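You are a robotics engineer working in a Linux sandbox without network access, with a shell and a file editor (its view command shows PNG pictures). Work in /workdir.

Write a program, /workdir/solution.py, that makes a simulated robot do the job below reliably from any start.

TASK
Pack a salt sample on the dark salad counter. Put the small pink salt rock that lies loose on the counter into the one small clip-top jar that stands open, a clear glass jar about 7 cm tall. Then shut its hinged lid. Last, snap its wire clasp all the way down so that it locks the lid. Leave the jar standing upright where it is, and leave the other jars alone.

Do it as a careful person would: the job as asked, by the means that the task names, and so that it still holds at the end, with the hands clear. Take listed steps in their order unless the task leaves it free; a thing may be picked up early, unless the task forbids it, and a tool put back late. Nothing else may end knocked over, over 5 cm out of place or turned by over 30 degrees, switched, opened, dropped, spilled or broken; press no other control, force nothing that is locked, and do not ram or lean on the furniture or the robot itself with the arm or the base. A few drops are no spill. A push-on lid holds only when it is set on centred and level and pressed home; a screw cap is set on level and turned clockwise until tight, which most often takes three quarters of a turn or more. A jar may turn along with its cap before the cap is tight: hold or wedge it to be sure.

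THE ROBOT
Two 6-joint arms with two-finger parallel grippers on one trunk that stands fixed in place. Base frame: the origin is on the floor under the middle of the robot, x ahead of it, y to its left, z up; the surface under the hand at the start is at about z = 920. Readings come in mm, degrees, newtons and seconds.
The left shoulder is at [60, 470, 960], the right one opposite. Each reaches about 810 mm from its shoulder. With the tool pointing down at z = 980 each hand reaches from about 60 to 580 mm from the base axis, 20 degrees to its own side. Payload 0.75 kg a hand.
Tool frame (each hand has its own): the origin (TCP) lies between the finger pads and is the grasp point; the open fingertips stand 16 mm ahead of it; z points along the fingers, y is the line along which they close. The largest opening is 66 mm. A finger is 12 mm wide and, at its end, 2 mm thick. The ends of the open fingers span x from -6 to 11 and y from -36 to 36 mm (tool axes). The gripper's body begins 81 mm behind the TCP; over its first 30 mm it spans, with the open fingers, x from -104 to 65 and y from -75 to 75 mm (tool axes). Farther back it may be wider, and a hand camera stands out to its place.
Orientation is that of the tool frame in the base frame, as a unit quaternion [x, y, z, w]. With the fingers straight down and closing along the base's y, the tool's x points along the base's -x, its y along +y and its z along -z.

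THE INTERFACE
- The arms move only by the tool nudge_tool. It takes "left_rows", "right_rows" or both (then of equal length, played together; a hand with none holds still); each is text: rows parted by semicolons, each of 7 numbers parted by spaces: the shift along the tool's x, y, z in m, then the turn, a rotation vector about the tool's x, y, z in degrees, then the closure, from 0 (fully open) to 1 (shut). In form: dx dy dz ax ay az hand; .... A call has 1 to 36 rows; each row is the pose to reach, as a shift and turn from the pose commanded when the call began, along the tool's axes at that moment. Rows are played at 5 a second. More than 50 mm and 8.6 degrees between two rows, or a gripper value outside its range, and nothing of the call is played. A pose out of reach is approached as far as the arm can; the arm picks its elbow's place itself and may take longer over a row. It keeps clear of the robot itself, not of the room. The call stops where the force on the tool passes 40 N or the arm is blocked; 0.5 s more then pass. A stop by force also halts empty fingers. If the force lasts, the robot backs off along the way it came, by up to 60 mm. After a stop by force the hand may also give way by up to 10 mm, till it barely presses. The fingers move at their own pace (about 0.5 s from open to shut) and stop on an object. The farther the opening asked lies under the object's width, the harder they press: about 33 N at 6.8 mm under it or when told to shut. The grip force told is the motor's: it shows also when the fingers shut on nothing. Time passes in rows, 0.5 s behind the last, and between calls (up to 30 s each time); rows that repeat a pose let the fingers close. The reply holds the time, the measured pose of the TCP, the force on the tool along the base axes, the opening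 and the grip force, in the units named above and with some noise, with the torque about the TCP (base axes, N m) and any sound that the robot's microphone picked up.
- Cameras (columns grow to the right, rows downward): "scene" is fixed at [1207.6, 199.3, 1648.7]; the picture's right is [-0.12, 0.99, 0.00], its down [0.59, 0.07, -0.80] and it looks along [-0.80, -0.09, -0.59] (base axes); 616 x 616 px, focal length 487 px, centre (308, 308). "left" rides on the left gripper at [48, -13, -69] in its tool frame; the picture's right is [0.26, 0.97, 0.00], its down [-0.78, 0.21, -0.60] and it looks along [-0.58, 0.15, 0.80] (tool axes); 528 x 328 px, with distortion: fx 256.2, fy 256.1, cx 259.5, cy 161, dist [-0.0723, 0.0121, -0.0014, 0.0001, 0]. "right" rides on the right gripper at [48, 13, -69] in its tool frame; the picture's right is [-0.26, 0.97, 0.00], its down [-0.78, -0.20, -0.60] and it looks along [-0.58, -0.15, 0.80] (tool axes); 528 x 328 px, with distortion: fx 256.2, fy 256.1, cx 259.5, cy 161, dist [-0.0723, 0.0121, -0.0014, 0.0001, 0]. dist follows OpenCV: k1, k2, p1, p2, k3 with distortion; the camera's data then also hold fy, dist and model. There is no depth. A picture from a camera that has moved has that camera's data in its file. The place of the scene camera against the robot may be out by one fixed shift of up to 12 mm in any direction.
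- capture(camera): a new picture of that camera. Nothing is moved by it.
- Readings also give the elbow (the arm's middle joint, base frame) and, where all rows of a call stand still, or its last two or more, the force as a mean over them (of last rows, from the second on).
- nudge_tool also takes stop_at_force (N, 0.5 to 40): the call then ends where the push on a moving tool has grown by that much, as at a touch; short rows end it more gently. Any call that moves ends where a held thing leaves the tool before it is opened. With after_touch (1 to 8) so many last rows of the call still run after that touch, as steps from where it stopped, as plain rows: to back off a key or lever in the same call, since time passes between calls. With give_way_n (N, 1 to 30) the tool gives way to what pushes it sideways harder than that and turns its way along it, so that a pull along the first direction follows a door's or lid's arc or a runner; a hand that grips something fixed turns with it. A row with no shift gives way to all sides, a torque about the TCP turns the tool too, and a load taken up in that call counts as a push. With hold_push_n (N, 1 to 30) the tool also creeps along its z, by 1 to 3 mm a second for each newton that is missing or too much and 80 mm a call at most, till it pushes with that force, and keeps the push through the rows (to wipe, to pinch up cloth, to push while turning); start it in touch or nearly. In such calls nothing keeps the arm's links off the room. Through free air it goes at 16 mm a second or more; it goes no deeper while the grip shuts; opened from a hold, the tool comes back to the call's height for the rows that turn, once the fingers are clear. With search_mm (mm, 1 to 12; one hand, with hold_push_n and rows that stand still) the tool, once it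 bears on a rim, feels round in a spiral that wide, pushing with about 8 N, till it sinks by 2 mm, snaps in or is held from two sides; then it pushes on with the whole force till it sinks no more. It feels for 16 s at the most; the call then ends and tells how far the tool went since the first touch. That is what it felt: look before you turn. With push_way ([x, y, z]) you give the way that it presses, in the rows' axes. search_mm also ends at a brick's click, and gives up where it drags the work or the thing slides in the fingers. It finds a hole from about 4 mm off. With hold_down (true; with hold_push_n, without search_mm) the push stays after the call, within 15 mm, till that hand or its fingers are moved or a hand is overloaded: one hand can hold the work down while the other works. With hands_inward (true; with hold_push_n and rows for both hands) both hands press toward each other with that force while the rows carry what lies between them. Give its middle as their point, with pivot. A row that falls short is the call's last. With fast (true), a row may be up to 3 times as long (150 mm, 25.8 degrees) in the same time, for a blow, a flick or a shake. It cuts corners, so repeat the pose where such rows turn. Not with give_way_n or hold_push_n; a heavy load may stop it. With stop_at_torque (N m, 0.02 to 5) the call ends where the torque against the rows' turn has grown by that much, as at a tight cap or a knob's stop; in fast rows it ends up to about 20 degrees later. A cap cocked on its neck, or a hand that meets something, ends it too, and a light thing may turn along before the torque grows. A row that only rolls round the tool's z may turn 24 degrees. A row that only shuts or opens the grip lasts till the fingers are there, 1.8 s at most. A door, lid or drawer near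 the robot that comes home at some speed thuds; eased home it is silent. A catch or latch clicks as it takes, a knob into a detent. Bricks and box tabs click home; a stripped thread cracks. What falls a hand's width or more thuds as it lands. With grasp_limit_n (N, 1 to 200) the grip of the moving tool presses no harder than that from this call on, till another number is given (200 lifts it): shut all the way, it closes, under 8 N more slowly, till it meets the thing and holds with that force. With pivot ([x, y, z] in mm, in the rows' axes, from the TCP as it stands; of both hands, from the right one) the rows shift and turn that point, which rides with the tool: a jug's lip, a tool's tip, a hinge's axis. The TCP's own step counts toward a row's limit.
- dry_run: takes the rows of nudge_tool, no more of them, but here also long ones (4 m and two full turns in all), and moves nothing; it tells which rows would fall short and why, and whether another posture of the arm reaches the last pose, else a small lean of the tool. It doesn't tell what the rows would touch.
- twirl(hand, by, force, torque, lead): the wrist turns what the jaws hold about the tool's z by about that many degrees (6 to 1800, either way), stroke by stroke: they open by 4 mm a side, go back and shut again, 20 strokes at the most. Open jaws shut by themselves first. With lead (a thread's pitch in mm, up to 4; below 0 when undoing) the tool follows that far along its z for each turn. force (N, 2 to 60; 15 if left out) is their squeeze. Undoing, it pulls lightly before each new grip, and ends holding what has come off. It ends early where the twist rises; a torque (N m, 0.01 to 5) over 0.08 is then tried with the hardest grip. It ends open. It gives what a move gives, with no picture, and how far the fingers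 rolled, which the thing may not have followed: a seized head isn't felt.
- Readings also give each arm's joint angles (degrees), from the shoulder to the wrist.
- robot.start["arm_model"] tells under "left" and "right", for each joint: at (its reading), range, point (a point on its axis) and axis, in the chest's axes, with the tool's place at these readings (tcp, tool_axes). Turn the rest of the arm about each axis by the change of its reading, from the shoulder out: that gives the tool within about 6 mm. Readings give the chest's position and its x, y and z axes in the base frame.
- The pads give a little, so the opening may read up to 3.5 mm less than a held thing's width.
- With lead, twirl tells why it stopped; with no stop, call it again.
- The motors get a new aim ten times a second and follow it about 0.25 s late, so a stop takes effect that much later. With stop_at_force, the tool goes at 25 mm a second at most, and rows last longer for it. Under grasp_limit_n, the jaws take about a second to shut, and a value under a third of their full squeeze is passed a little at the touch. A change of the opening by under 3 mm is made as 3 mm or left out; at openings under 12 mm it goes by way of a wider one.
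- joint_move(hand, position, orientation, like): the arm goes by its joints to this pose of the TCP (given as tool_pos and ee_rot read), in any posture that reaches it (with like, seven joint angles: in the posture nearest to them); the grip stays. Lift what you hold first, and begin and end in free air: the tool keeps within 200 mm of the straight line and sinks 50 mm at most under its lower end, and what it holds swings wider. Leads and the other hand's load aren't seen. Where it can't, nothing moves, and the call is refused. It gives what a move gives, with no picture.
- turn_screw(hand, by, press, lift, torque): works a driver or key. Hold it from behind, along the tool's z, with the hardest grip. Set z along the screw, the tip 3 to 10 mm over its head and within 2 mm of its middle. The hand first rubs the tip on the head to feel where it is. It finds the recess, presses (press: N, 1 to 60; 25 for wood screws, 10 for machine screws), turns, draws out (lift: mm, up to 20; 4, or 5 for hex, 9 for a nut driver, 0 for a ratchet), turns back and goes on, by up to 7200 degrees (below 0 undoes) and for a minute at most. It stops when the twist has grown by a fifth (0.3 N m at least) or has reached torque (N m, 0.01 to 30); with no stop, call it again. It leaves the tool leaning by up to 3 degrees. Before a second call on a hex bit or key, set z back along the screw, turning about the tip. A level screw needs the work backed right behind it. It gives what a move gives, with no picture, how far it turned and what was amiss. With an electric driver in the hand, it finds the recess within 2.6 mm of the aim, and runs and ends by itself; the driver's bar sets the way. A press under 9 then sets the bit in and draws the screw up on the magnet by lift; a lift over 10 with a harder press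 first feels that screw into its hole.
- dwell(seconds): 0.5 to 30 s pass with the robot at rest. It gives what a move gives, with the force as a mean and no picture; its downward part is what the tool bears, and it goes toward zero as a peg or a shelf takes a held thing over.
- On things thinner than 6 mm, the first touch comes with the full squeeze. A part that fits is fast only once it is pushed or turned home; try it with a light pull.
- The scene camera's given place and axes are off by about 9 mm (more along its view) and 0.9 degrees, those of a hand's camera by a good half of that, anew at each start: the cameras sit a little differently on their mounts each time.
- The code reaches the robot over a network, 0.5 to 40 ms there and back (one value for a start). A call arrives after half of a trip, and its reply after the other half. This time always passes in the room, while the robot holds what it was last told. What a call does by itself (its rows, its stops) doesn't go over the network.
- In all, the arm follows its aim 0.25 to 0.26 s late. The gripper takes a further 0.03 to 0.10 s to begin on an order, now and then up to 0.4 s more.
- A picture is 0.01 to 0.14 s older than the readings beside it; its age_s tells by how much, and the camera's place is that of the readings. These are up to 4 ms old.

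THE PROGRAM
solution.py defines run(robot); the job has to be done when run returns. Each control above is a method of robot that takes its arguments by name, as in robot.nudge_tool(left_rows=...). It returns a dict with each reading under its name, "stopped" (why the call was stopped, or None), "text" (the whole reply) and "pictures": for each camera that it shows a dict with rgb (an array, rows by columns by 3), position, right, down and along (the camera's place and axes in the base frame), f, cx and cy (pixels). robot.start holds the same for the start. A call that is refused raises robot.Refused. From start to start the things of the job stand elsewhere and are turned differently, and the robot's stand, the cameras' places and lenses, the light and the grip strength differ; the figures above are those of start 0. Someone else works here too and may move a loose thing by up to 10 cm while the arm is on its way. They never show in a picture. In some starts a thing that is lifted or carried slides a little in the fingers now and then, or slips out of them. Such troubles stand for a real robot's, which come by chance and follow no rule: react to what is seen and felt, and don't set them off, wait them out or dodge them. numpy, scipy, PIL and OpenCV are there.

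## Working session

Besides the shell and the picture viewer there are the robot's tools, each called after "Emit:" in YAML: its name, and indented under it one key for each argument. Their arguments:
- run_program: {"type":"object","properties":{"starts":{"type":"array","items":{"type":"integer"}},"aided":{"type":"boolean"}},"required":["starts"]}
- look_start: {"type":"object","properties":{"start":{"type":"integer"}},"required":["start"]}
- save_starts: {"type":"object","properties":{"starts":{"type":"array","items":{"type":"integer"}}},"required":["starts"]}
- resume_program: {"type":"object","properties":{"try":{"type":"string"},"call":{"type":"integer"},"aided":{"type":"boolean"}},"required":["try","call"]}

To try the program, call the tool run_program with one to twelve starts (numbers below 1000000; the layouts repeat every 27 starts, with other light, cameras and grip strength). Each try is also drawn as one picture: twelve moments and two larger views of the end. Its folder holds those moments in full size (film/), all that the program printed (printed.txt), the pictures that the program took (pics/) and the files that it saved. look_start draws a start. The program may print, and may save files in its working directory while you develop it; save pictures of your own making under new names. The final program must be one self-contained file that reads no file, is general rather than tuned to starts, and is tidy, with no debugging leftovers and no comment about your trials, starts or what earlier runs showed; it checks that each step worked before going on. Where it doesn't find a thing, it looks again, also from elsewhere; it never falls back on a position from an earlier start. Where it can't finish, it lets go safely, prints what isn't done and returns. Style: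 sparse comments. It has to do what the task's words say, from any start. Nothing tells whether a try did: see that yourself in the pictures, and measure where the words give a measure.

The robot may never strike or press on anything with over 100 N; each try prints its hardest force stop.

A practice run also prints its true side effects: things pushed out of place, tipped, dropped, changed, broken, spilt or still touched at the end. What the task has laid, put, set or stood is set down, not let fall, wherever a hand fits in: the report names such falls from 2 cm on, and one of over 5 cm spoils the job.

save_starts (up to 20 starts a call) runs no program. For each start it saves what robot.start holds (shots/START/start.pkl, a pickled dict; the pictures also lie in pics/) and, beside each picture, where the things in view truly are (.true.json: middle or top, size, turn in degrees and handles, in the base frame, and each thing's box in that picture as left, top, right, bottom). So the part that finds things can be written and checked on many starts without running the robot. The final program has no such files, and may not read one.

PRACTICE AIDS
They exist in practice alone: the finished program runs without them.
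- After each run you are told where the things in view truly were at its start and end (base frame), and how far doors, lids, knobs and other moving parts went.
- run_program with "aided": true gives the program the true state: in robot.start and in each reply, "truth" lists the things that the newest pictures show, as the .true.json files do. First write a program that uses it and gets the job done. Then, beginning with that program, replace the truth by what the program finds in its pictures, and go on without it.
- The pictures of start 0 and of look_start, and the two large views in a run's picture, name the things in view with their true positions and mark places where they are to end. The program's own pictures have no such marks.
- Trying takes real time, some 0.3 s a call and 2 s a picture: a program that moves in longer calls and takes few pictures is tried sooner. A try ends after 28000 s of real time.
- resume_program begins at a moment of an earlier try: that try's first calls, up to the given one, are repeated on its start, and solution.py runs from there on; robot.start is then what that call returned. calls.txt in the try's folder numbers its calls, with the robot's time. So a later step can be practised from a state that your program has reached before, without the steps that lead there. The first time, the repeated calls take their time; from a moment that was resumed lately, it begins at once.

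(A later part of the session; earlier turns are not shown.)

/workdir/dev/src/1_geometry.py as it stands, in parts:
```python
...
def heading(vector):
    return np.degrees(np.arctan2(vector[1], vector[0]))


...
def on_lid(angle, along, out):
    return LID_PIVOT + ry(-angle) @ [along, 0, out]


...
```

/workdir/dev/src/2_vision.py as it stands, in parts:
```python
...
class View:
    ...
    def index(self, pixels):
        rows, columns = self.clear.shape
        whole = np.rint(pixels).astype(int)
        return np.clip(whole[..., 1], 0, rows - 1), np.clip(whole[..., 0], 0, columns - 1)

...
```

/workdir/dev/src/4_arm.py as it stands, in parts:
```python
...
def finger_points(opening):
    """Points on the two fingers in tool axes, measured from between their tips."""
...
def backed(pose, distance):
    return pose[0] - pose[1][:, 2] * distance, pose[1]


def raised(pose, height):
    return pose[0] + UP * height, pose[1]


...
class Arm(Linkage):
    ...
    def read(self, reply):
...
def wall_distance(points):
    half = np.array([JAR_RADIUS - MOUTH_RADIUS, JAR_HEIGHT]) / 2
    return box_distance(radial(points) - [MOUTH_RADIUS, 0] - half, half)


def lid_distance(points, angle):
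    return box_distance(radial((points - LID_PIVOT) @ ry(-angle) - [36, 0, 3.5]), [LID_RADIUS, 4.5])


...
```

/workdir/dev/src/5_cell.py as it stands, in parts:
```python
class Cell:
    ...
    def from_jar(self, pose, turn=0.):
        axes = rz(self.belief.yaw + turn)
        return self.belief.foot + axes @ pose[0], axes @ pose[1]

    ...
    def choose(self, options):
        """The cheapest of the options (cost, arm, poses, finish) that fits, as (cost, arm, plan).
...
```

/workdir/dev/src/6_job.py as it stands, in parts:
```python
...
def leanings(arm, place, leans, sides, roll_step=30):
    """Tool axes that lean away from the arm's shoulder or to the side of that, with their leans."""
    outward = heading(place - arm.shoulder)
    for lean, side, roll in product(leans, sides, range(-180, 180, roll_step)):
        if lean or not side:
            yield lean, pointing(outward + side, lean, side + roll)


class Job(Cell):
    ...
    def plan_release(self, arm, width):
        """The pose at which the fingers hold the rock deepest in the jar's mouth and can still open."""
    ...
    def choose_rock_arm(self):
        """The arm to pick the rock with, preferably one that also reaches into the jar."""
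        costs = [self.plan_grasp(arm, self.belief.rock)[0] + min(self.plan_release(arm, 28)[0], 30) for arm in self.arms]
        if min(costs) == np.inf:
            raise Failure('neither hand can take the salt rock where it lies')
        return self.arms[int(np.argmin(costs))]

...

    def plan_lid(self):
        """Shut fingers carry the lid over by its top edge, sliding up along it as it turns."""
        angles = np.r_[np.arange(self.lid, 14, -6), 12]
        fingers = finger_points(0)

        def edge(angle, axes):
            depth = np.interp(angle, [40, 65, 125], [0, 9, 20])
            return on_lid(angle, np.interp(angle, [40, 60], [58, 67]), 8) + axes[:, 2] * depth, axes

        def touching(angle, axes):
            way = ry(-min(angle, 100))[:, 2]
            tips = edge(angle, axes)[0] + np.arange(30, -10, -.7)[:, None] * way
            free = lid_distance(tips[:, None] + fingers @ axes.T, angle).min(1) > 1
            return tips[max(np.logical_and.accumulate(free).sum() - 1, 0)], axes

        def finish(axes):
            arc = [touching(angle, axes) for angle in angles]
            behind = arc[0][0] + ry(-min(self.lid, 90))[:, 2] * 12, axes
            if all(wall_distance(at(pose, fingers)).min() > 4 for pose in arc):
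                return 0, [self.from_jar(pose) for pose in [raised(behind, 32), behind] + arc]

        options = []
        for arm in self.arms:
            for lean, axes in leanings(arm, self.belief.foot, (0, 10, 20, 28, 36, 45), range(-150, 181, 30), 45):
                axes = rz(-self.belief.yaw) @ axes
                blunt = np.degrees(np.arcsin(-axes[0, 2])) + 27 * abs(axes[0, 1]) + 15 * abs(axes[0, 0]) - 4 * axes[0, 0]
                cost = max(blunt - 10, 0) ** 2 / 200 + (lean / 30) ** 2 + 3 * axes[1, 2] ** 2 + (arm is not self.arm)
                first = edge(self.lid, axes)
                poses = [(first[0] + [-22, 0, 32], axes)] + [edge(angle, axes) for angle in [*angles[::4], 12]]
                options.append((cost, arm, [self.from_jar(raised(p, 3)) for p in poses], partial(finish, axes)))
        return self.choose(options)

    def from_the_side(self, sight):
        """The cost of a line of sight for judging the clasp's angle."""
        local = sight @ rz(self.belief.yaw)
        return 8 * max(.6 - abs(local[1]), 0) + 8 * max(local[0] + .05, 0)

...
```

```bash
        """One fingertip stands on the lid while the other closes on the clasp at about the contact height."""
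        fingers = finger_points(WIDE - 2)

        def finish(axes, across, stand):
            for x in np.arange(stand, 17, 1.5):
                point = np.array([x, 0, LID_TOP + 4.7 * abs(axes[2, 0])])
                pose = point + across * (WIDE - 2) / 2, axes
                hand = np.vstack([at(backed(pose, back), fingers) for back in (0, 6, 12)])
                height = LID_TOP + (44 - x) * across[2] / across[0]
                if clasp_distance(hand, clasp).min() > 5 and height < 75:
                    return ((height - contact) / 3) ** 2 + max(x - 4, 0) / 5, (point, across, axes)

        options = []
        for arm, tilt, side, roll in product(self.arms, range(10, 37, 3), range(-56, 57, 8), (-90, 90)):
            axes, across = pointing(180, tilt) @ rx(side) @ rz(roll), ry(tilt)[:, 0]
            stand = np.clip(44 - (LID_TOP - contact) / np.tan(np.radians(tilt)), -8, 12)
            poses = [(np.array([stand, 0, LID_TOP]) + across * half, axes) for half in (34, 14)]
            poses = [self.from_jar(pose, turn) for pose in [backed(poses[0], 16), *poses]]
            options.append(((side / 30) ** 2 + 2 * (arm is not self.arm), arm, poses, partial(finish, axes, across, stand)))
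        return self.choose(options)

    def choose_turn(self):
        """How far to let the jar turn on the spot, for a clasp that cannot be worked as it stands."""
        best = np.inf, None
        used = wrap(self.belief.yaw - self.first_yaw)
        for turn in (0, -8, 8, -16, 16, -24, 24):
            cost = abs(turn) / 4 + 2 * bool(turn)
            if cost + 5 < best[0] and (not turn or abs(used + turn) < 27):
                cost += self.plan_stroke(self.clasp, turn, self.arms)[0]
                if cost < best[0] and self.plan_stroke(45, turn, self.arms)[1]:
                    best = min(best, (cost + self.plan_squeeze(28, turn)[0], turn), key=lambda entry: entry[0])
        if best[1] is None:
            raise Failure('neither hand can work the clasp where the jar stands')
        return best[1]

    def raise_clasp(self):
        turn = self.choose_turn()
        _, arm, (poses, end) = self.plan_stroke(self.clasp, turn, self.arms)
        if not self.ready(arm, self.from_the_side):
            return
        beside = rz(-turn) @ on_clasp(self.clasp, CLASP_LENGTH, 3)
        offset = np.array([0, beside[1] - np.clip(beside[1], -16, 16), 0])
        entry = self.from_jar((poses[0][0] + offset, poses[0][1]), turn)
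        poses = [self.from_jar(pose, turn) for pose in poses]
        arm.grip(WIDE if turn else 44, 1)
        self.approach(arm, entry)
        arm.glide(backed(entry, -16), 8.)
        arm.settle(poses[1])
        arm.follow(arm.solve([poses[1]] * (10 if turn else 5)), opening=CLASP_WIDTH - 5.5, rest=2)
        if abs(arm.width - CLASP_WIDTH + .5) > 3:
            raise Setback('the fingers missed the clasp')
        arm.follow(arm.solve([raised(pose, -1) for pose in poses[2:-1]]))
        self.clasp = end
        self.belief.mean[self.belief.JAR[3]] += turn
        arm.grip(44)
        arm.glide(poses[-1])
        self.withdraw(arm)

    def approach(self, arm, pose):
        """Come down on a pose close to the jar from a little above it."""
        q = arm.solve([pose])[0]
        self.travel(arm, arm.forward(q - [0, 4, 0, 0, 0, 0]))
        arm.follow([q - [0, lift, 0, 0, 0, 0] for lift in (3, 2, 1, .3, 0)])

    @staticmethod
    def withdraw(arm):
        arm.follow([arm.goal + arm.offsets - [0, lift, 0, 0, 0, 0] for lift in (1, 2.5, 4)])

    def squeeze(self, press, contact):
        """Snap the raised clasp home; True where it clicks."""
        _, arm, plan = self.plan_squeeze(self.clasp, 0, contact)
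        if arm is None:
            raise Failure('neither hand can squeeze the clasp where the jar stands')
        if not self.ready(arm, self.from_the_side):
            return False
        point, axes = self.from_jar((plan[0], plan[2]))
        across = rz(self.belief.yaw) @ plan[1]
        home = (44 - plan[0][0]) / plan[1][0]

        def pose(opening):
            return point + across * opening / 2, axes

        def pressing(openings, forces):
            return [arm.yielding(pose(w), point, -UP * f) for w, f in np.broadcast(openings, forces)]

        wide = WIDE - 2
        arm.grip(wide, 1)
        self.approach(arm, backed(pose(wide), 16))
        arm.settle(backed(pose(wide), 4))
        arm.glide(pose(wide), 2.)
        arm.follow(pressing(wide, [3, 6]), rest=0)
        arm.follow(pressing(np.linspace(wide, home + 4, 9)[1:], 6), opening=home + 4, rest=0)
        arm.follow(pressing(home + 4, np.linspace(6, press, 5)))
        self.squeezes += 1
        clicked = False
        for _ in range(4):
            arm.follow(pressing([home], press), opening=arm.width - 8, rest=3)
            clicked = 'click' in arm.reply['text']
            if clicked or arm.width < home - 6:
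                break
        self.clasp = 0 if clicked else 6
        opening = arm.width
        arm.grip(opening + 3, 2)
        arm.follow(pressing(opening, np.linspace(press, 0, 4)), rest=0)
        arm.glide(backed(pose(opening), 16), 4., opening + 14)
        self.withdraw(arm)
        return clicked

    def lock_clasp(self):
        if self.lid:
            self.shut_lid()
            return False
        clicked = False
        try:
            if self.clasp > CLASP_SQUEEZABLE:
                self.raise_clasp()
            else:
                clicked = self.squeeze(*SQUEEZES[min(self.squeezes, len(SQUEEZES) - 1)])
        except Setback as setback:
            print(f'trying again: {setback}')
            clicked = 'click' in self.arm.reply['text']
            self.back_off()
        self.check_jar(self.arm, self.from_the_side)
        return clicked

    def work(self):
        for arm in self.arms:
            arm.take_over()
        self.persist(lambda: self.find_jar() or True, 3)
        self.persist(self.pack_rock, 10)
        self.to_do.pop(0)
        self.free_spots.pop('rock', None)
        self.first_yaw, self.squeezes = self.belief.yaw, 0
        self.persist(self.shut_lid, 6)
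        self.to_do.pop(0)
        self.persist(self.lock_clasp, 16)
        self.to_do.pop(0)
        self.park(self.arm)


SQUEEZES = [(18, 70), (24, 72), (28, 68)]


def run(robot):
    job = Job(robot)
    try:
        job.work()
    except Failure as failure:
        print(f'Not finished, {failure}: ' + ', '.join(job.to_do) + '.')
        job.back_off()
E
python - <<'E'
import re
def sub(f,a,b,n=1):
    s=open(f).read();assert a in s,(f,a);open(f,'w').write(s.replace(a,b) if n==0 else s.replace(a,b,n))
g='/workdir/dev/src/1_geometry.py';v='/workdir/dev/src/2_vision.py';b='/workdir/dev/src/3_belief.py'
sub(g,"import cached_property","import cached_property, partial")
sub(g,"34., 29.5, 72.","34., 28.4, 72.")
sub(g,"class Failure(Exception):\n    pass\n",'class Setback(Exception):\n    """A step went wrong and can be tried again."""\n\n\nclass Failure(Exception):\n    """The job cannot be finished."""\n')
s=open(v).read()
a=s.index("        if MODE == 'A':");e=s.index("        maps = np.stack([rim, wire])")
s=s[:a]+"        wire = spread(np.maximum(directed(ridges(green, 1.2)), directed(ridges(-purple, 1.2))), .7)\n"+s[e:]
s=s.replace("MODE = 'B'\n","").replace("BINS = 12\n","BINS = 12\nROCK_MERIT = .8\n")
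a=s.index("class JarFit");e=s.index("def find_rocks")
s=s[:a]+'''class JarFit:
    """The jar in one view; pose holds its middle, its tilts about x and y, and its yaw."""

    def __init__(self, view, guess, lid, clasp, slack, windows):
        self.view, self.lid = view, lid
        curve, part = jar_outline(lid, 0)
        wire = curve[part == CLASP] - [CLASP_PIVOT, np.zeros(3)]

        def curve_at(x):
            curve[part == CLASP] = placed(wire, CLASP_PIVOT, ry(x[6]))
            return self.put(curve, x)

        start = np.r_[guess[:3] + JAR_MIDDLE, 0, 0, guess[3], clasp]
        x, covariance = view.align(view.lines, part >= NECK, curve_at, start, start, np.array(slack, float), windows)
        self.pose, self.covariance = x[:6], covariance[:6, :6]
        self.clasp = float(np.clip(x[6], 0, CLASP_OPEN))
        self.score = self.support(lid, self.clasp)

    @staticmethod
    def put(curve, pose):
        axes = from_rotvec([pose[3], pose[4], 0]) @ rz(pose[5])
        return placed(curve, pose[:3] - axes @ JAR_MIDDLE, axes)

    def support(self, lid, clasp, parts=range(6), turn=0.):
        """Mean response along the visible stretch of these parts."""
        curve, part = jar_outline(lid, clasp)
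        use = np.isin(part, parts)
        curve = self.put(curve[use], self.pose + [0, 0, 0, 0, 0, turn])
        response = self.view.sample(self.view.lines, (part[use] >= NECK).astype(int), curve[:, 0], curve[:, 1])
        return response.sum() / max(self.view.sees(curve[:, 0]).sum(), .7 * len(curve))

    def holds_rock(self):
        return True


def fit_jar(view, feet, yaws, lid, clasp, calibrated):
    """The best fit of the jar near these places, with its lid and clasp as they show; None if poor."""
    slack = [15, 15, 4, 1, 1, 10, 6] if calibrated else [15, 15, 15, 3, 3, 10, 6]
    fits = [JarFit(view, guess, lid, clasp, slack, (6, 4, 3, 2)) for guess in jar_candidates(view, feet, yaws, lid, clasp, 3)]
    if not fits:
        return None
    fit = max(fits, key=lambda f: f.score)
    return fit if fit.score > .35 else None


'''+s[e:]
s=s.replace("(merit, place, size, roundness, contrast, ground.std())","(merit, place)")
open(v,'w').write(s)
sub(b,"    def expect_rock(","    def loosen_jar(self, doubt):\n        slots = self.JAR[[0, 1, 3]]\n        self.cov[slots, slots] += doubt ** 2\n\n    def expect_rock(")
E
cat > dev/debug.py <<'E'


# ---- debug harness (dev only)
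import pickle, sys, time
np.set_printoptions(precision=1, suppress=True, linewidth=220)
class Spy:
    def __init__(s, robot):
        s.r, s.start, s.Refused, s.T, s.t = robot, robot.start, robot.Refused, {}, 0
        s.out = open('trace.txt', 'w'); s.views = []; s.rows = []; s.note(robot.start)
    def note(s, r):
        t = r.get('truth'); t = t.get('things', t) if isinstance(t, dict) else t
        s.fresh = [x['name'] for x in t or []]
        s.T.update({x['name']: x for x in t or []}); s.t = r.get('t', s.t)
    def say(s, *a): print('%5.1f' % s.t, *a, file=s.out, flush=True)
    def state(s):
        j = s.T.get('clip-top jar')
        if not j: return ''
        k = s.T.get('small pink salt rock', {})
        return '| jar%s %d %d %d y%d t%d lid %.0f cl %.1f rock%s %s' % ('' if 'clip-top jar' in s.fresh else '?', *j['centre'], wrap(j['yaw'] - 90), j['tilt'], s.T['clip-top jar lid']['now'], s.T.get('clip-top jar clasp', {}).get('now', -1), '' if 'small pink salt rock' in s.fresh else '?', ' '.join('%d' % v for v in k.get('centre', [])))
    def __getattr__(s, name):
        def call(**k):
            r = getattr(s.r, name)(**k); s.note(r); return r
        return call
def who():
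    f = sys._getframe(2); o = []
    while f:
        if f.f_code.co_name not in ('send', 'follow', 'run', '<module>', 'persist', 'work', '<lambda>') and 'solution' in f.f_code.co_filename: o.append(f.f_code.co_name)
        f = f.f_back
    return '/'.join(o[:2][::-1])
def patch(cls, name):
    def deco(fn):
        old = getattr(cls, name); setattr(cls, name, lambda *a, **k: fn(old, *a, **k))
    return deco
@patch(Arm, 'send')
def send(old, a, poses, openings):
    try: old(a, poses, openings)
    finally:
        r = a.reply; F = np.array(r[a.side + '_ft_force'])
        a.robot.rows.append((a.side, a.reading, a.inverse(*a.command), a.way, F, r[a.side + '_ft_torque'], who(), a.joints, a.width))
        a.robot.say(a.side[0], who(), len(poses), 'err', (a.reported[0] - a.forward(a.goal)[0]).round(), 'tip', ((a.pose[0] - a.belief.foot) @ rz(a.belief.yaw)).round(), 'lean %.0f' % lean_of(a.pose[1]), 'F', F.round(), 'w', a.width, 'g', r[a.side + '_gripper_force'], a.robot.state(), *[l for l in r['text'].split('\n') if 'heard' in l], r['stopped'] or '')
def keep(job, arm, view, kind):
    pic = dict(arm.pictures[0]); pic['rgb'] = view.rgb.astype(np.uint8)
    job.robot.views.append(dict(kind=kind, pic=pic, place=view.place, axes=view.axes, clear=view.clear, foot=job.belief.foot, yaw=job.belief.yaw, rock=job.belief.rock, lid=job.lid, clasp=job.clasp, n=len(arm.sightings), T=dict(job.robot.T), t=job.robot.t, holding=arm.holding, side=arm.side))
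@patch(Cell, 'sight_jar')
def sj(old, job, arm, view):
    keep(job, arm, view, 'jar'); ok = old(job, arm, view); b = job.belief
    job.robot.views[-1].update(ok=ok, foot2=b.foot, yaw2=b.yaw, cam2=arm.camera(arm.joints))
    job.robot.say('SEE jar', ok, *(['%.2f' % job.fit.score, b.last[0], '%.1f' % b.last[1], b.foot, 'yaw %.1f lid %.0f cl %.1f' % (wrap(b.yaw), job.lid, job.clasp)] if ok else []), job.robot.state()); return ok
@patch(Cell, 'sight_rock')
def sr(old, job, arm, view):
    keep(job, arm, view, 'rock'); ok = old(job, arm, view); b = job.belief
    job.robot.say('SEE rock', ok, ['%.2f' % m for m, p in find_rocks(view, b.foot[2])], b.last[0], b.rock, 'h %.1f' % b.mean[18], job.robot.state()); return ok
@patch(Cell, 'choose')
def ch(old, job, options):
    t = time.process_time(); r = old(job, options)
    if 'look' not in who(): job.robot.say('PLAN', who(), '%.1f' % r[0], r[1] and r[1].side, '%.1fs' % (time.process_time() - t))
    return r
plain_run = run
def run(robot):
    spy = Spy(robot)
    try: plain_run(spy)
    finally: pickle.dump((spy.views, spy.rows, spy.T), open('log.pkl', 'wb'))
E
cat > dev/build.sh <<'E'
cd /workdir
if [ "$1" = debug ]; then cat dev/src/*.py dev/debug.py > solution.py; else cat dev/src/*.py | grep -v '#DBG' > solution.py; fi
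python -c "import ast;ast.parse(open('/workdir/solution.py').read())"
E
cat > dev/t_plan.py <<'E'
import glob,pickle,json,time,sys
for f in sorted(glob.glob('/workdir/dev/src/*.py')):exec(open(f).read())
class R:
    class Refused(Exception):pass
for s in map(int,sys.argv[1:]) if sys.argv[1:] else list(range(27))+[35,38,39,41,47]:
    R.start=pickle.load(open(f'/workdir/shots/{s}/start.pkl','rb'));T={t['name']:t for t in json.load(open(f'/workdir/shots/{s}/pics/000_scene.true.json'))['things']}
    J=Job(R);B=J.belief;j=T['clip-top jar'];B.expect_jar(j['centre'],j['yaw']-90,1);B.mean[14]=j['foot_top_z'][0];B.expect_rock(T['small pink salt rock']['centre'],1);J.free_spots=dict(jar=B.foot,rock=B.rock);t=time.time();o=''
    a=J.arm=J.choose_rock_arm();g=J.plan_grasp(a,B.rock);r=J.plan_release(a,26)
    o+='%s grasp %.1f l%.0f rel %s'%(a.side[0],g[0],lean_of(g[2][1]),'%.1f l%.0f z%.0f'%(r[0],lean_of(r[2][1]),r[2][0][2]) if r[1] else 'RELAY');t1=time.time()
    del J.free_spots['rock'];c,a,p=J.plan_lid();o+=' | lid %s %.1f l%.0f'%(a.side[0],c,lean_of(p[0][1])) if a else ' | NO LID';J.arm=a;J.lid=0;J.first_yaw=B.yaw;t2=time.time()
    try:
        while J.clasp>CLASP_SQUEEZABLE:
            tu=J.choose_turn();c,a,(p,e)=J.plan_stroke(J.clasp,tu,J.arms);J.arm=a;B.mean[15]+=tu;J.clasp=e;o+=' | %s%s %.1f l%.0f s%.0f>%.0f'%(a.side[0],' T%d'%tu if tu else '',c,lean_of(p[0][1]),np.degrees(np.arccos(min(1,abs(p[0][1][1,1])))),e)
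        c,a,p=J.plan_squeeze(J.clasp,0);o+=' | sq %s %.1f x%.0f t%.0f l%.0f'%(a.side[0],c,p[0][0],np.degrees(np.arcsin(-p[1][2])),lean_of(p[2])) if a else ' | NO SQ'
    except Failure as f:o+=' FAIL'
    print(s,o,'(%.0f %.0f %.0fs)'%(t1-t,t2-t1,time.time()-t2),flush=True)
E
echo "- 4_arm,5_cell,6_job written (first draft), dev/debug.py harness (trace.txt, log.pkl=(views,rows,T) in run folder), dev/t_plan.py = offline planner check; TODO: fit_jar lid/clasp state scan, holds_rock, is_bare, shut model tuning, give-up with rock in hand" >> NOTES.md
time python dev/t_plan.py
```

```text
0 l grasp 0.2 l0 rel 0.2 l0 z54 | lid l 0.3 l10 | l 7.9 l10 s0>72 | l 4.4 l5 s0>49 | l 1.8 l5 s0>26 | sq l 1.3 x-0 t13 l15 (0 0 1s)
1 r grasp 6.6 l56 rel 3.4 l22 z58 | lid l 3.9 l36 | r 9.9 l50 s0>60 | r 4.0 l50 s0>26 | sq r 0.6 x2 t16 l22 (2 0 2s)
2 l grasp 3.3 l42 rel RELAY | lid r 14.3 l45 | r 5.2 l30 s0>60 | r 1.8 l30 s0>26 | sq r 0.4 x2 t16 l16 (1 0 2s)
3 r grasp 1.6 l8 rel 0.2 l0 z54 | lid r 1.3 l20 | r 4.9 l30 s0>60 | r 1.6 l30 s0>26 | sq r 0.4 x2 t16 l16 (0 0 2s)
4 l grasp 0.2 l0 rel RELAY | lid r 11.1 l36 | r 5.0 l30 s0>60 | r 1.8 l30 s0>26 | sq r 0.3 x2 t16 l16 (2 0 1s)
5 l grasp 0.5 l0 rel RELAY | lid l 4.3 l45 | r 11.0 l55 s8>60 | r 5.0 l55 s0>26 | sq r 1.0 x2 t16 l29 (3 0 2s)
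6 l grasp 5.1 l48 rel RELAY | lid r 4.1 l20 | r 5.0 l30 s0>60 | r 1.7 l30 s0>26 | sq r 0.6 x2 t16 l16 (1 0 2s)
7 l grasp 0.3 l0 rel 3.0 l16 z56 | lid r 2.0 l20 | l 9.9 l46 s8>60 | l 5.2 l55 s0>26 | sq l 0.6 x2 t16 l22 (1 0 2s)
8 l grasp 0.2 l0 rel 5.1 l28 z60 | lid r 5.4 l45 | l 10.6 l55 s0>60 | l 4.7 l55 s0>26 | sq l 1.5 x2 t16 l29 (2 0 2s)
9 l grasp 1.5 l16 rel 6.0 l34 z62 | lid r 9.9 l45 | r 6.7 l36 s8>60 | r 3.4 l45 s0>26 | sq r 0.7 x2 t16 l18 (3 0 2s)
10 r grasp 3.8 l48 rel 1.2 l8 z54 | lid r 1.0 l10 | l 12.5 l55 s8>72 | l 7.3 l55 s0>49 | l 4.9 l55 s0>26 | sq l 1.5 x2 t16 l35 (1 0 1s)
11 r grasp 2.7 l30 rel 0.3 l0 z54 | lid r 0.3 l10 | r 8.5 l13 s8>72 | r 5.3 l9 s8>49 | r 3.5 l5 s0>32 | sq r 0.9 x4 t16 l22 (2 0 1s)
12 l grasp 4.9 l48 rel RELAY | lid r 1.9 l20 | r 8.4 l13 s8>72 | r 5.6 l9 s8>49 | r 4.5 l8 s8>38 | r 2.9 l7 s8>26 | sq r 0.7 x2 t16 l22 (1 0 1s)
13 l grasp 2.1 l24 rel 4.9 l28 z60 | NO LID | l 10.2 l40 s0>72 | l 5.2 l35 s0>49 | l 2.8 l40 s0>26 | sq l 2.4 x12 t22 l22 (1 0 2s)
14 l grasp 0.9 l8 rel RELAY | lid r 2.8 l28 | r 6.5 l22 s8>60 | r 4.7 l8 s8>38 | r 3.3 l7 s8>26 | sq r 0.7 x2 t16 l22 (1 0 1s)
15 l grasp 0.2 l0 rel 3.6 l16 z58 | lid l 1.7 l20 | r 7.4 l30 s0>60 | r 2.2 l30 s0>26 | sq r 0.3 x2 t16 l16 (2 0 3s)
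16 l grasp 0.2 l0 rel 1.0 l0 z54 | lid l 0.6 l10 | l 10.8 l18 s15>72 | l 7.1 l9 s8>55 | l 5.0 l8 s8>38 | l 3.1 l7 s8>26 | sq l 0.8 x2 t16 l29 (3 0 2s)
17 l grasp 0.8 l8 rel 0.2 l0 z54 | lid l 0.6 l0 | l 5.2 l30 s0>60 | l 2.0 l30 s0>26 | sq l 0.3 x2 t16 l16 (0 0 2s)
18 l grasp 0.2 l0 rel 0.2 l0 z54 | lid l 0.4 l10 | l 5.6 l30 s0>60 | l 2.2 l15 s0>26 | sq l 0.5 x2 t16 l16 (0 0 2s)
19 l grasp 1.9 l24 rel 5.9 l34 z62 | lid r 4.4 l36 | r 4.9 l30 s0>60 | r 1.7 l30 s0>26 | sq r 0.6 x2 t16 l16 (4 0 2s)
20 l grasp 6.1 l56 rel 7.3 l34 z62 | lid r 2.3 l20 | r 10.5 l18 s15>72 | l 8.1 l45 s0>49 | l 3.7 l45 s0>26 | sq r 2.9 x2 t16 l29 (4 0 2s)
21 l grasp 1.3 l16 rel 3.5 l22 z58 | NO LID | l 9.5 l50 s0>60 | l 4.0 l50 s0>26 | sq l 0.6 x2 t16 l22 (1 0 2s)
22 l grasp 1.4 l16 rel RELAY | lid r 6.1 l36 | r 8.2 l41 s8>60 | r 6.5 l30 s8>43 | r 4.8 l55 s0>26 | sq r 0.8 x2 t16 l22 (1 0 2s)
23 l grasp 1.4 l16 rel 5.3 l28 z60 | lid r 1.9 l20 | l T24 14.0 l55 s8>72 | l 10.1 l55 s8>49 | l 7.1 l55 s0>38 | l 5.1 l55 s0>26 | sq l 1.2 x2 t16 l29 (2 0 1s)
24 l grasp 2.9 l36 rel 1.1 l8 z56 | lid l 3.1 l28 | l 4.8 l30 s0>60 | l 1.6 l30 s0>26 | sq l 0.5 x2 t16 l16 (1 0 2s)
25 l grasp 2.0 l24 rel RELAY | lid l 4.3 l45 | r 7.8 l35 s0>60 | r 2.4 l30 s0>26 | sq r 0.2 x2 t16 l16 (1 0 3s)
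26 l grasp 0.2 l0 rel 0.3 l0 z54 | lid l 0.3 l10 | l 9.8 l5 s0>77 | l 6.3 l5 s0>60 | l 4.0 l5 s0>43 | l 1.8 l0 s0>26 | sq l 3.0 x1 t13 l34 (0 0 1s)
35 l grasp 0.2 l0 rel 2.0 l16 z56 | lid r 5.5 l45 | l 7.9 l35 s0>60 | l 2.4 l35 s0>26 | sq l 0.2 x2 t16 l16 (2 0 2s)
38 l grasp 1.6 l16 rel 9.2 l28 z63 | lid r 1.9 l20 | r T-24 10.5 l18 s15>72 | r 8.0 l15 s15>49 | r 6.9 l13 s15>38 | r 6.9 l11 s15>26 | sq r 1.1 x2 t16 l29 (4 0 1s)
39 l grasp 5.3 l52 rel RELAY | lid r 2.9 l28 | r T-16 9.7 l25 s15>60 | r 8.0 l13 s15>43 | r T-8 8.9 l12 s15>32 | sq r 0.8 x4 t16 l22 (2 0 1s)
41 l grasp 0.3 l0 rel 2.8 l16 z58 | lid l 0.8 l20 | r 7.6 l30 s0>60 | r 2.3 l15 s0>26 | sq r 0.4 x2 t16 l16 (1 0 3s)
47 l grasp 7.0 l56 rel 6.6 l34 z62 | lid r 5.1 l36 | l 11.3 l50 s0>72 | l 6.1 l45 s0>49 | l 3.6 l45 s0>26 | sq l 4.0 x12 t25 l29 (4 0 2s)
real	2m1.094s
user	1m52.339s
sys	0m8.156s
```

```bash
cd /workdir && cat > dev/ed.py <<'E'
def sub(f,a,b):
    import glob
    f=glob.glob('/workdir/dev/src/%s_*.py'%f)[0] if isinstance(f,int) else f
    s=open(f).read();assert s.count(a)==1,(f,a,s.count(a));open(f,'w').write(s.replace(a,b))
def span(f,a,e,b):
    import glob
    f=glob.glob('/workdir/dev/src/%s_*.py'%f)[0] if isinstance(f,int) else f
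    s=open(f).read();assert s.count(a)==1,(f,a,s.count(a));i=s.index(a);j=s.index(e,i) if e else len(s);open(f,'w').write(s[:i]+b+s[j:])
E
PYTHONPATH=dev python - <<'E'
from ed import *
span(6,"    def plan_lid(self):","    def from_the_side",'''    def plan_lid(self):
        """Shut fingers carry the lid over by its top edge, drawing back across it as it turns."""
        angles = np.r_[np.arange(self.lid, 14, -6), 12]
        fingers = finger_points(0)

        def edge(angle, axes, deeper=0.):
            depth = np.interp(angle, [40, 65, 125], [0, 9, 18]) + deeper
            return on_lid(angle, np.interp(angle, [40, 60], [58, 67]), 8) + axes[:, 2] * depth, axes

        def beside(angle, axes, gap, deeper=0.):
            way = ry(-min(angle, heading([-axes[0, 2], -axes[2, 2]])))[:, 2]
            tips = edge(angle, axes, deeper)[0] + np.arange(36, -10, -.7)[:, None] * way
            free = lid_distance(tips[:, None] + fingers @ axes.T, angle).min(1) > gap
            return tips[max(np.logical_and.accumulate(free).sum() - 1, 0)], axes

        def finish(axes):
            behind = beside(self.lid, axes, 5.5, 10)
            poses = [backed(behind, 36), behind] + [beside(angle, axes, .7) for angle in angles]
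            if all(wall_distance(at(pose, fingers)).min() > 4 for pose in poses):
                return 0, [self.from_jar(pose) for pose in poses]

        options = []
        for arm in self.arms:
            for lean, axes in leanings(arm, self.belief.foot, (0, 10, 20, 28, 35, 42, 49, 56), range(-150, 181, 30)):
                axes = rz(-self.belief.yaw) @ axes
                blunt = np.degrees(np.arcsin(-axes[0, 2])) + 27 * abs(axes[0, 1]) + 15 * abs(axes[0, 0]) - 4 * axes[0, 0]
                cost = max(blunt - 10, 0) ** 2 / 300 + (lean / 30) ** 2 + 3 * axes[1, 2] ** 2 + 2 * (arm is not self.arm)
                poses = [(edge(self.lid, axes, 10)[0] + [-18, 0, 6], axes), edge(80, axes), edge(45, axes), edge(12, axes)]
                options.append((cost, arm, [self.from_jar(raised(p, 6)) for p in poses], partial(finish, axes)))
        return self.choose(options)

''')
sub(6,"min(self.plan_release(arm, 28)[0], 30)","min(self.plan_release(arm, 27)[0], 9)")
E
python dev/t_plan.py 2 4 13 21 | cut -c1-70; sh dev/build.sh debug
```

```text
2 l grasp 3.3 l42 rel RELAY | lid r 9.8 l42 | r 5.2 l30 s0>60 | r 1.8 
4 l grasp 0.2 l0 rel RELAY | lid l 8.1 l56 | r 7.0 l30 s0>60 | r 1.8 l
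13 l grasp 2.1 l24 rel 4.9 l28 z60 | NO LID | l 10.2 l40 s0>72 | l 5.2
21 l grasp 1.3 l16 rel 3.5 l22 z58 | lid r 8.7 l56 | l 9.5 l50 s0>60 |
```

Emit:
run_program:
  starts: [17,21]
  aided: true

```text
start 17: the program ran to its end; ended at 157 s after 72 calls; force stops 0; side effects: jar tipped; cucumber jar was pushed out of place; jar was pushed out of place; picture: runs/025_start17/film.png
truly, at the start (base frame, mm): small pink salt rock middle [614.0, 416.0, 931.0], turned -155.0 degrees; clip-top jar middle [424.0, 197.0, 952.0], turned -45.0 degrees; clip-top jar lid middle [467.0, 240.0, 1017.0], turned to 125.0 degrees (shut 0.0, open 125.0); clip-top jar clasp middle [384.0, 156.0, 954.0], turned to 100.0 degrees (shut 0.0, open 100.0); clump of cucumber slices middle [545.0, -332.0, 1017.0], turned -36.0 degrees; clump of cucumber slices middle [525.0, -286.0, 1017.0], turned -96.0 degrees; big cork lid middle [574.0, -291.0, 1125.0], turned 90.0 degrees; clump of cucumber slices middle [571.0, -341.0, 979.0], turned -3.0 degrees; clump of cucumber slices middle [594.0, -337.0, 1017.0], turned 24.0 degrees; clump of cucumber slices middle [549.0, -334.0, 941.0], turned -30.0 degrees; big pickle jar middle [574.0, -291.0, 1016.0], turned 90.0 degrees; clump of cucumber slices middle [554.0, -246.0, 1017.0], turned -156.0 degrees; clump of cucumber slices middle [599.0, -335.0, 941.0], turned 30.0 degrees; clump of cucumber slices middle [616.0, -319.0, 979.0], turned 57.0 degrees; clump of cucumber slices middle [624.0, -297.0, 1017.0], turned 84.0 degrees
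truly, at the end (base frame, mm): clip-top jar middle [481.0, 248.0, 955.0], turned -21.0 degrees; clip-top jar lid middle [510.0, 324.0, 923.0], turned to 101.7 degrees (shut 0.0, open 125.0); clip-top jar clasp middle [478.0, 239.0, 1012.0], turned to 99.7 degrees (shut 0.0, open 100.0); clump of cucumber slices middle [620.0, -255.0, 1017.0], turned -109.0 degrees; big cork lid middle [671.0, -272.0, 1125.0], turned 76.0 degrees
truly, parts that move: clip-top jar lid turns from 0 (shut) to 125 (open) degrees: 125 at the start, 100.8 to 125 on the way, 101.7 at the end; clip-top jar clasp turns from 0 (shut) to 100 (open) degrees: 100 at the start, 99.6 to 100 on the way, 99.7 at the end
Not finished, the jar was not found: the lid is not shut, the clasp is not locked.

start 21: the program ran to its end; ended at 198 s after 112 calls; force stops 3, the hardest at 46 N; side effects: cucumber jar was pushed out of place; jar was pushed out of place; jar is still touched; picture: runs/025_start21/film.png
truly, at the start (base frame, mm): small pink salt rock middle [607.0, 247.0, 938.0], turned -68.0 degrees; clip-top jar middle [525.0, 72.0, 959.0], turned -161.0 degrees; clip-top jar lid middle [545.0, 14.0, 1024.0], turned to 125.0 degrees (shut 0.0, open 125.0); clip-top jar clasp middle [507.0, 126.0, 961.0], turned to 100.0 degrees (shut 0.0, open 100.0); clump of cucumber slices middle [637.0, -299.0, 1024.0], turned -89.0 degrees; clump of cucumber slices middle [662.0, -342.0, 1024.0], turned -29.0 degrees; clump of cucumber slices middle [645.0, -326.0, 986.0], turned -56.0 degrees; big cork lid middle [687.0, -298.0, 1132.0], turned 97.0 degrees; clump of cucumber slices middle [642.0, -276.0, 986.0], turned -116.0 degrees; clump of cucumber slices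 middle [637.0, -304.0, 948.0], turned -83.0 degrees; clump of cucumber slices middle [667.0, -344.0, 948.0], turned -23.0 degrees; clump of cucumber slices middle [661.0, -256.0, 1024.0], turned -149.0 degrees; clump of cucumber slices middle [690.0, -348.0, 986.0], turned 4.0 degrees
truly, at the end (base frame, mm): small pink salt rock middle [286.0, 427.0, 1169.0], turned -110.0 degrees; clip-top jar middle [291.0, 434.0, 1192.0], turned 94.0 degrees; clip-top jar lid middle [206.0, 428.0, 1216.0], turned to 125.0 degrees (shut 0.0, open 125.0); clip-top jar clasp middle [339.0, 436.0, 1223.0], turned to 100.0 degrees (shut 0.0, open 100.0); big cork lid middle [639.0, -173.0, 1132.0], turned 21.0 degrees; clump of cucumber slices middle [598.0, -164.0, 1024.0], turned -107.0 degrees; clump of cucumber slices middle [603.0, -205.0, 1024.0], turned -42.0 degrees; clump of cucumber slices middle [593.0, -190.0, 986.0], turned -71.0 degrees; clump of cucumber slices middle [601.0, -140.0, 986.0], turned -131.0 degrees; clump of cucumber slices middle [631.0, -135.0, 1024.0], turned -165.0 degrees; clump of cucumber slices middle [589.0, -166.0, 948.0], turned -97.0 degrees
truly, parts that move: clip-top jar lid turns from 0 (shut) to 125 (open) degrees: 125 at the start, 125 to 125 on the way, 125 at the end; clip-top jar clasp turns from 0 (shut) to 100 (open) degrees: 100 at the start, 100 to 100 on the way, 100 at the end
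trying again: a pose is out of reach
trying again: stopped in row 18 (right hand): the force on the tool passed its limit at 40 N (the readings are from after the stop); the commanded pose is now the measured one
trying again: stopped in row 6 (right hand): the force on the tool passed its limit at 40 N (the readings are from after the stop); the commanded pose is now the measured one
trying again: stopped in row 7 (right hand): the force on the tool passed its limit at 46 N (the readings are from after the stop); the commanded pose is now the measured one
Not finished, the salt rock was not found: the salt rock is not in the jar, the lid is not shut, the clasp is not locked.
```

```bash
cd /workdir && grep -v PLAN runs/025_start17/trace.txt | head -38 | sed 's/  */ /g; s/\. / /g; s/\.\]/]/g; s/lid 125 cl 100.0//g' | cut -c1-190; echo; grep -A12 'put_in/travel' runs/025_start21/trace.txt | head -12| sed 's/  */ /g; s/\. / /g; s/\.\]/]/g; s/lid 125 cl 100.0//g' | cut -c1-190
```

```text
 4.8 r park/travel 7 err [ 0 -1 -1] tip [563 366 289] lean 12 F [ 1 -2 -9] w 66.0 g 0.1 | jar 424 197 952 y-135 t0  rock 614 416 931 
 9.0 l look/travel 18 err [-1 -1 -2] tip [ 10 -51 137] lean 30 F [ 2 -2 5] w 66.0 g 0.0 | jar 424 197 952 y-135 t0  rock 614 416 931 
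 9.0 SEE jar True 0.66 [ 4.2 -18.7 -3.7 0.1 0.8 3.5] 0.9 [428.3 205.5 918.3] yaw -131.9  | jar 424 197 952 y-135 t0  rock 614 416 931
 14.9 l look/travel 17 err [ 1 -0 0] tip [ 17 -20 148] lean 0 F [-15 10 -10] w 66.0 g 0.1 | jar 424 197 952 y-135 t0  rock 614 416 931 
 14.9 SEE jar True 0.72 [-3.1 -0.2 -0.8 0.8 1.3 -0.9] 1.2 [428.2 201.9 918.1] yaw -134.2  | jar 424 197 952 y-135 t0  rock 614 416 931
 20.1 l look/travel 17 err [1 0 0] tip [-32 19 150] lean 30 F [-3 0 1] w 66.0 g 0.1 | jar 424 197 952 y-135 t0  rock 614 416 931 
 20.1 SEE jar True 0.66 [-2.1 -1.4 0.3 0.7 0.5 -0.4] 1.5 [429.3 199.5 918 ] yaw -135.0 lid 125 cl 98.3 | jar 424 197 952 y-135 t0  rock 614 416 931
 23.8 l look/travel 14 err [0 0 0] tip [-275 -34 90] lean 15 F [ 5 -1 8] w 66.0 g 0.1 | jar 424 197 952 y-135 t0  rock 614 416 931 
 23.8 SEE rock True ['1.48'] [-3.4 31.5] [619.5 420.3 932 ] h 13.9 | jar 424 197 952 y-135 t0  rock 614 416 931
 27.0 l pick/travel 12 err [-0 -0 1] tip [-288 -27 61] lean 8 F [-12 0 -3] w 66.0 g 0.1 | jar 424 197 952 y-135 t0  rock 614 416 931 
 27.0 SEE rock True ['1.36'] [ 0 -0] [619.5 420.3 932 ] h 14.0 | jar 424 197 952 y-135 t0  rock 614 416 931
 28.4 l pick/glide 4 err [ 1 1 -1] tip [-290 -24 35] lean 8 F [5 1 7] w 55.9 g 0.0 | jar 424 197 952 y-135 t0  rock 614 416 931 
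 29.9 l settle/glide 5 err [1 0 1] tip [-291 -20 12] lean 8 F [3 0 6] w 55.9 g 0.1 | jar 424 197 952 y-135 t0  rock 614 416 931 
 31.8 l pack_rock/pick 6 err [ 0 -1 0] tip [-290 -20 11] lean 8 F [6 0 6] w 25.5 g 21.6 | jar 424 197 952 y-135 t0  rock 615 417 931 
 32.7 l still_holding/grip 2 err [ 1 -0 -0] tip [-290 -20 10] lean 8 F [20 0 12] w 25.3 g 31.9 | jar 424 197 952 y-135 t0  rock 615 417 931 
 34.6 l pick/glide 7 err [-0 -1 0] tip [-288 -27 60] lean 8 F [ 1 -0 -8] w 25.3 g 32.0 | jar 424 197 952 y-135 t0  rock 609 422 981 
 39.7 l put_in/travel 22 err [-2 -0 -0] tip [ 2 -2 109] lean 0 F [-2 1 2] w 25.3 g 32.4 | jar 424 197 952 y-135 t0  rock 421 197 1028 
 40.6 l still_holding/grip 2 err [-2 -0 -0] tip [ 2 -2 109] lean 0 F [-1 1 3] w 25.3 g 31.9 | jar 424 197 952 y-135 t0  rock 421 197 1028 
 40.6 SEE jar True 0.41 [-0.2 0.9 0 -0.3 -0.1 0.1] 0.6 [429.5 200.9 918 ] yaw -134.8 lid 125 cl 97.5 | jar 424 197 952 y-135 t0  rock 421 197 1028
 42.4 l settle/glide 5 err [ 0 -1 2] tip [ 1 1 81] lean 0 F [11 -9 5] w 25.3 g 32.1 | jar 424 197 952 y-135 t0  rock 423 197 1001 
 43.3 l put_in/settle 2 err [ 1 0 -1] tip [-1 0 78] lean 0 F [ 9 -9 4] w 25.3 g 32.6 | jar 424 197 952 y-135 t0  rock 424 199 997 
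 45.2 l put_in/glide 7 err [ 1 1 -1] tip [-1 -0 53] lean 0 F [ 2 -2 5] w 25.3 g 32.2 | jar 424 197 952 y-135 t0  rock 423 199 972 
 51.3 l let_go/grip 4 err [ 1 1 -1] tip [-1 -0 53] lean 0 F [-1 0 6] w 26.5 g 0.0 | jar 424 197 952 y-135 t0  rock 423 199 971 
 52.6 l let_go/glide 4 err [ 0 1 -2] tip [-1 -1 60] lean 0 F [-7 5 -9] w 26.5 g 0.0 | jar 424 198 960 y-135 t0  rock 423 200 979 
 54.3 l let_go/glide 6 err [ 0 1 -4] tip [ -1 -1 105] lean 1 F [ -9 5 -10] w 26.5 g 0.0 | jar 423 197 1005 y-135 t1  rock 423 199 1024 
 60.9 l look/grip 2 err [-0 1 -4] tip [ -1 -1 105] lean 1 F [-10 7 -7] w 26.7 g 0.0 | jar 423 197 1005 y-135 t1  rock 422 199 1024 
 62.9 l look/travel 7 err [ 1 1 -1] tip [-10 22 150] lean 15 F [-21 11 -14] w 26.7 g 0.1 | jar 443 184 1052 y-134 t15  rock 446 190 1070 
 62.9 SEE jar True 0.37 [-0 0 2.3 -0.5 0.5 -0 ] 1.1 [346.2 159.6 918.5] yaw -137.5 lid 125 cl 98.4 | jar 443 184 1052 y-134 t15  rock 446 190 1070
 66.1 l shut_lid/grip 1 err [1 1 0] tip [-100 48 151] lean 15 F [-18 10 -4] w 25.3 g 32.7 | jar 475 250 957 y-114 t74 lid 101 cl 99.6 rock 446 190 1071 
 68.0 l shut_lid/travel 7 err [ 1 1 -2] tip [-109 -0 125] lean 10 F [14 -8 3] w 25.3 g 33.1 | jar 481 248 955 y-111 t78 lid 102 cl 99.7 rock 421 231 1045 
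 69.7 l settle/glide 6 err [ 1 1 -1] tip [-104 -1 91] lean 10 F [16 -8 3] w 25.3 g 33.2 | jar 481 248 955 y-111 t78 lid 102 cl 99.7 rock 416 227 1011 
 71.2 l shut_lid/glide 5 err [ 1 2 -2] tip [-93 -1 103] lean 10 F [ 1 -0 -2] w 25.3 g 32.6 | jar 481 248 955 y-111 t78 lid 102 cl 99.7 rock 408 220 1022 
 75.7 l shut_lid 20 err [-1 0 -3] tip [19 -1 92] lean 10 F [ 11 -10 2] w 25.3 g 33.0 | jar 481 248 955 y-111 t78 lid 102 cl 99.7 rock 325 144 1011 
 77.0 l shut_lid 4 err [-2 -1 -7] tip [ 21 -5 114] lean 10 F [ 3 -3 0] w 25.3 g 33.1 | jar 481 248 955 y-111 t78 lid 102 cl 99.7 rock 321 145 1033 
 78.6 l look/grip 2 err [-2 -1 -6] tip [ 21 -5 114] lean 10 F [-4 3 -4] w 65.3 g 0.1 | jar 481 248 955 y-111 t78 lid 102 cl 99.7 rock 109 154 151 heard: thud, thud 
 82.8 l look/travel 18 err [-1 0 -3] tip [ 46 -54 104] lean 30 F [ 5 -12 4] w 65.3 g 0.1 | jar 481 248 955 y-111 t78 lid 102 cl 99.7 rock 125 167 60 heard: thud 
 82.8 SEE jar False | jar 481 248 955 y-111 t78 lid 102 cl 99.7 rock 125 167 60
 87.9 l look/travel 17 err [ 0 0 -2] tip [ 18 -48 115] lean 15 F [-7 11 -8] w 65.3 g 0.1 | jar 481 248 955 y-111 t78 lid 102 cl 99.7 rock 125 167 60 

 47.3 l put_in/travel 16 err [ 0 -2 1] tip [ 11 8 111] lean 22 F [-12 10 -6] w 25.4 g 31.3 | jar 525 72 959 y109 t0  rock 514 78 1038 
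 48.2 l still_holding/grip 2 err [ 0 -2 1] tip [ 11 8 111] lean 22 F [-11 12 -6] w 25.4 g 30.7 | jar 525 72 959 y109 t0  rock 514 78 1038 
 48.2 SEE jar True 0.36 [ 0 -0 -2.6 0.1 0.2 0 ] 1.3 [526.5 71.5 922.8] yaw -58.6  | jar 525 72 959 y109 t0  rock 514 78 1038
 50.3 l still_holding/grip 2 err [ 0 -2 1] tip [-13 -6 111] lean 23 F [-13 10 -6] w 25.4 g 31.2 | jar 525 72 959 y109 t0  rock 514 78 1038 
 51.1 PLAN put_in/plan_release 5.5 left 0.4s
 57.4 l put_in/travel 27 err [-1 1 1] tip [-14 -3 111] lean 22 F [0 0 5] w 25.4 g 31.0 | jar 525 72 959 y109 t0  rock 515 86 1037 
 58.3 l still_holding/grip 2 err [-1 1 1] tip [-14 -3 111] lean 22 F [-1 1 5] w 25.4 g 31.6 | jar 525 72 959 y109 t0  rock 515 86 1037 
 58.3 SEE jar False | jar 525 72 959 y109 t0  rock 515 86 1037
 62.0 l look/travel 9 err [ 0 0 -4] tip [-84 56 175] lean 44 F [ 16 -10 6] w 25.4 g 31.3 | jar 525 72 959 y109 t0  rock 528 175 1098 
 62.0 SEE jar True 0.45 [ -0.2 0.3 -0.9 -0.2 0 -13.8] 2.2 [526.3 72.1 922.5] yaw -72.0 lid 125 cl 94.7 | jar 525 72 959 y109 t0  rock 528 175 1098
 64.6 l put_in/travel 9 err [-1 -0 1] tip [-13 -4 111] lean 22 F [-22 18 -11] w 25.4 g 31.3 | jar 525 72 959 y109 t0  rock 518 86 1036 
 66.1 l settle/glide 5 err [-0 -0 0] tip [-2 0 83] lean 22 F [ 3 -2 6] w 25.4 g 31.3 | jar 525 72 959 y109 t0  rock 524 77 1008 
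```

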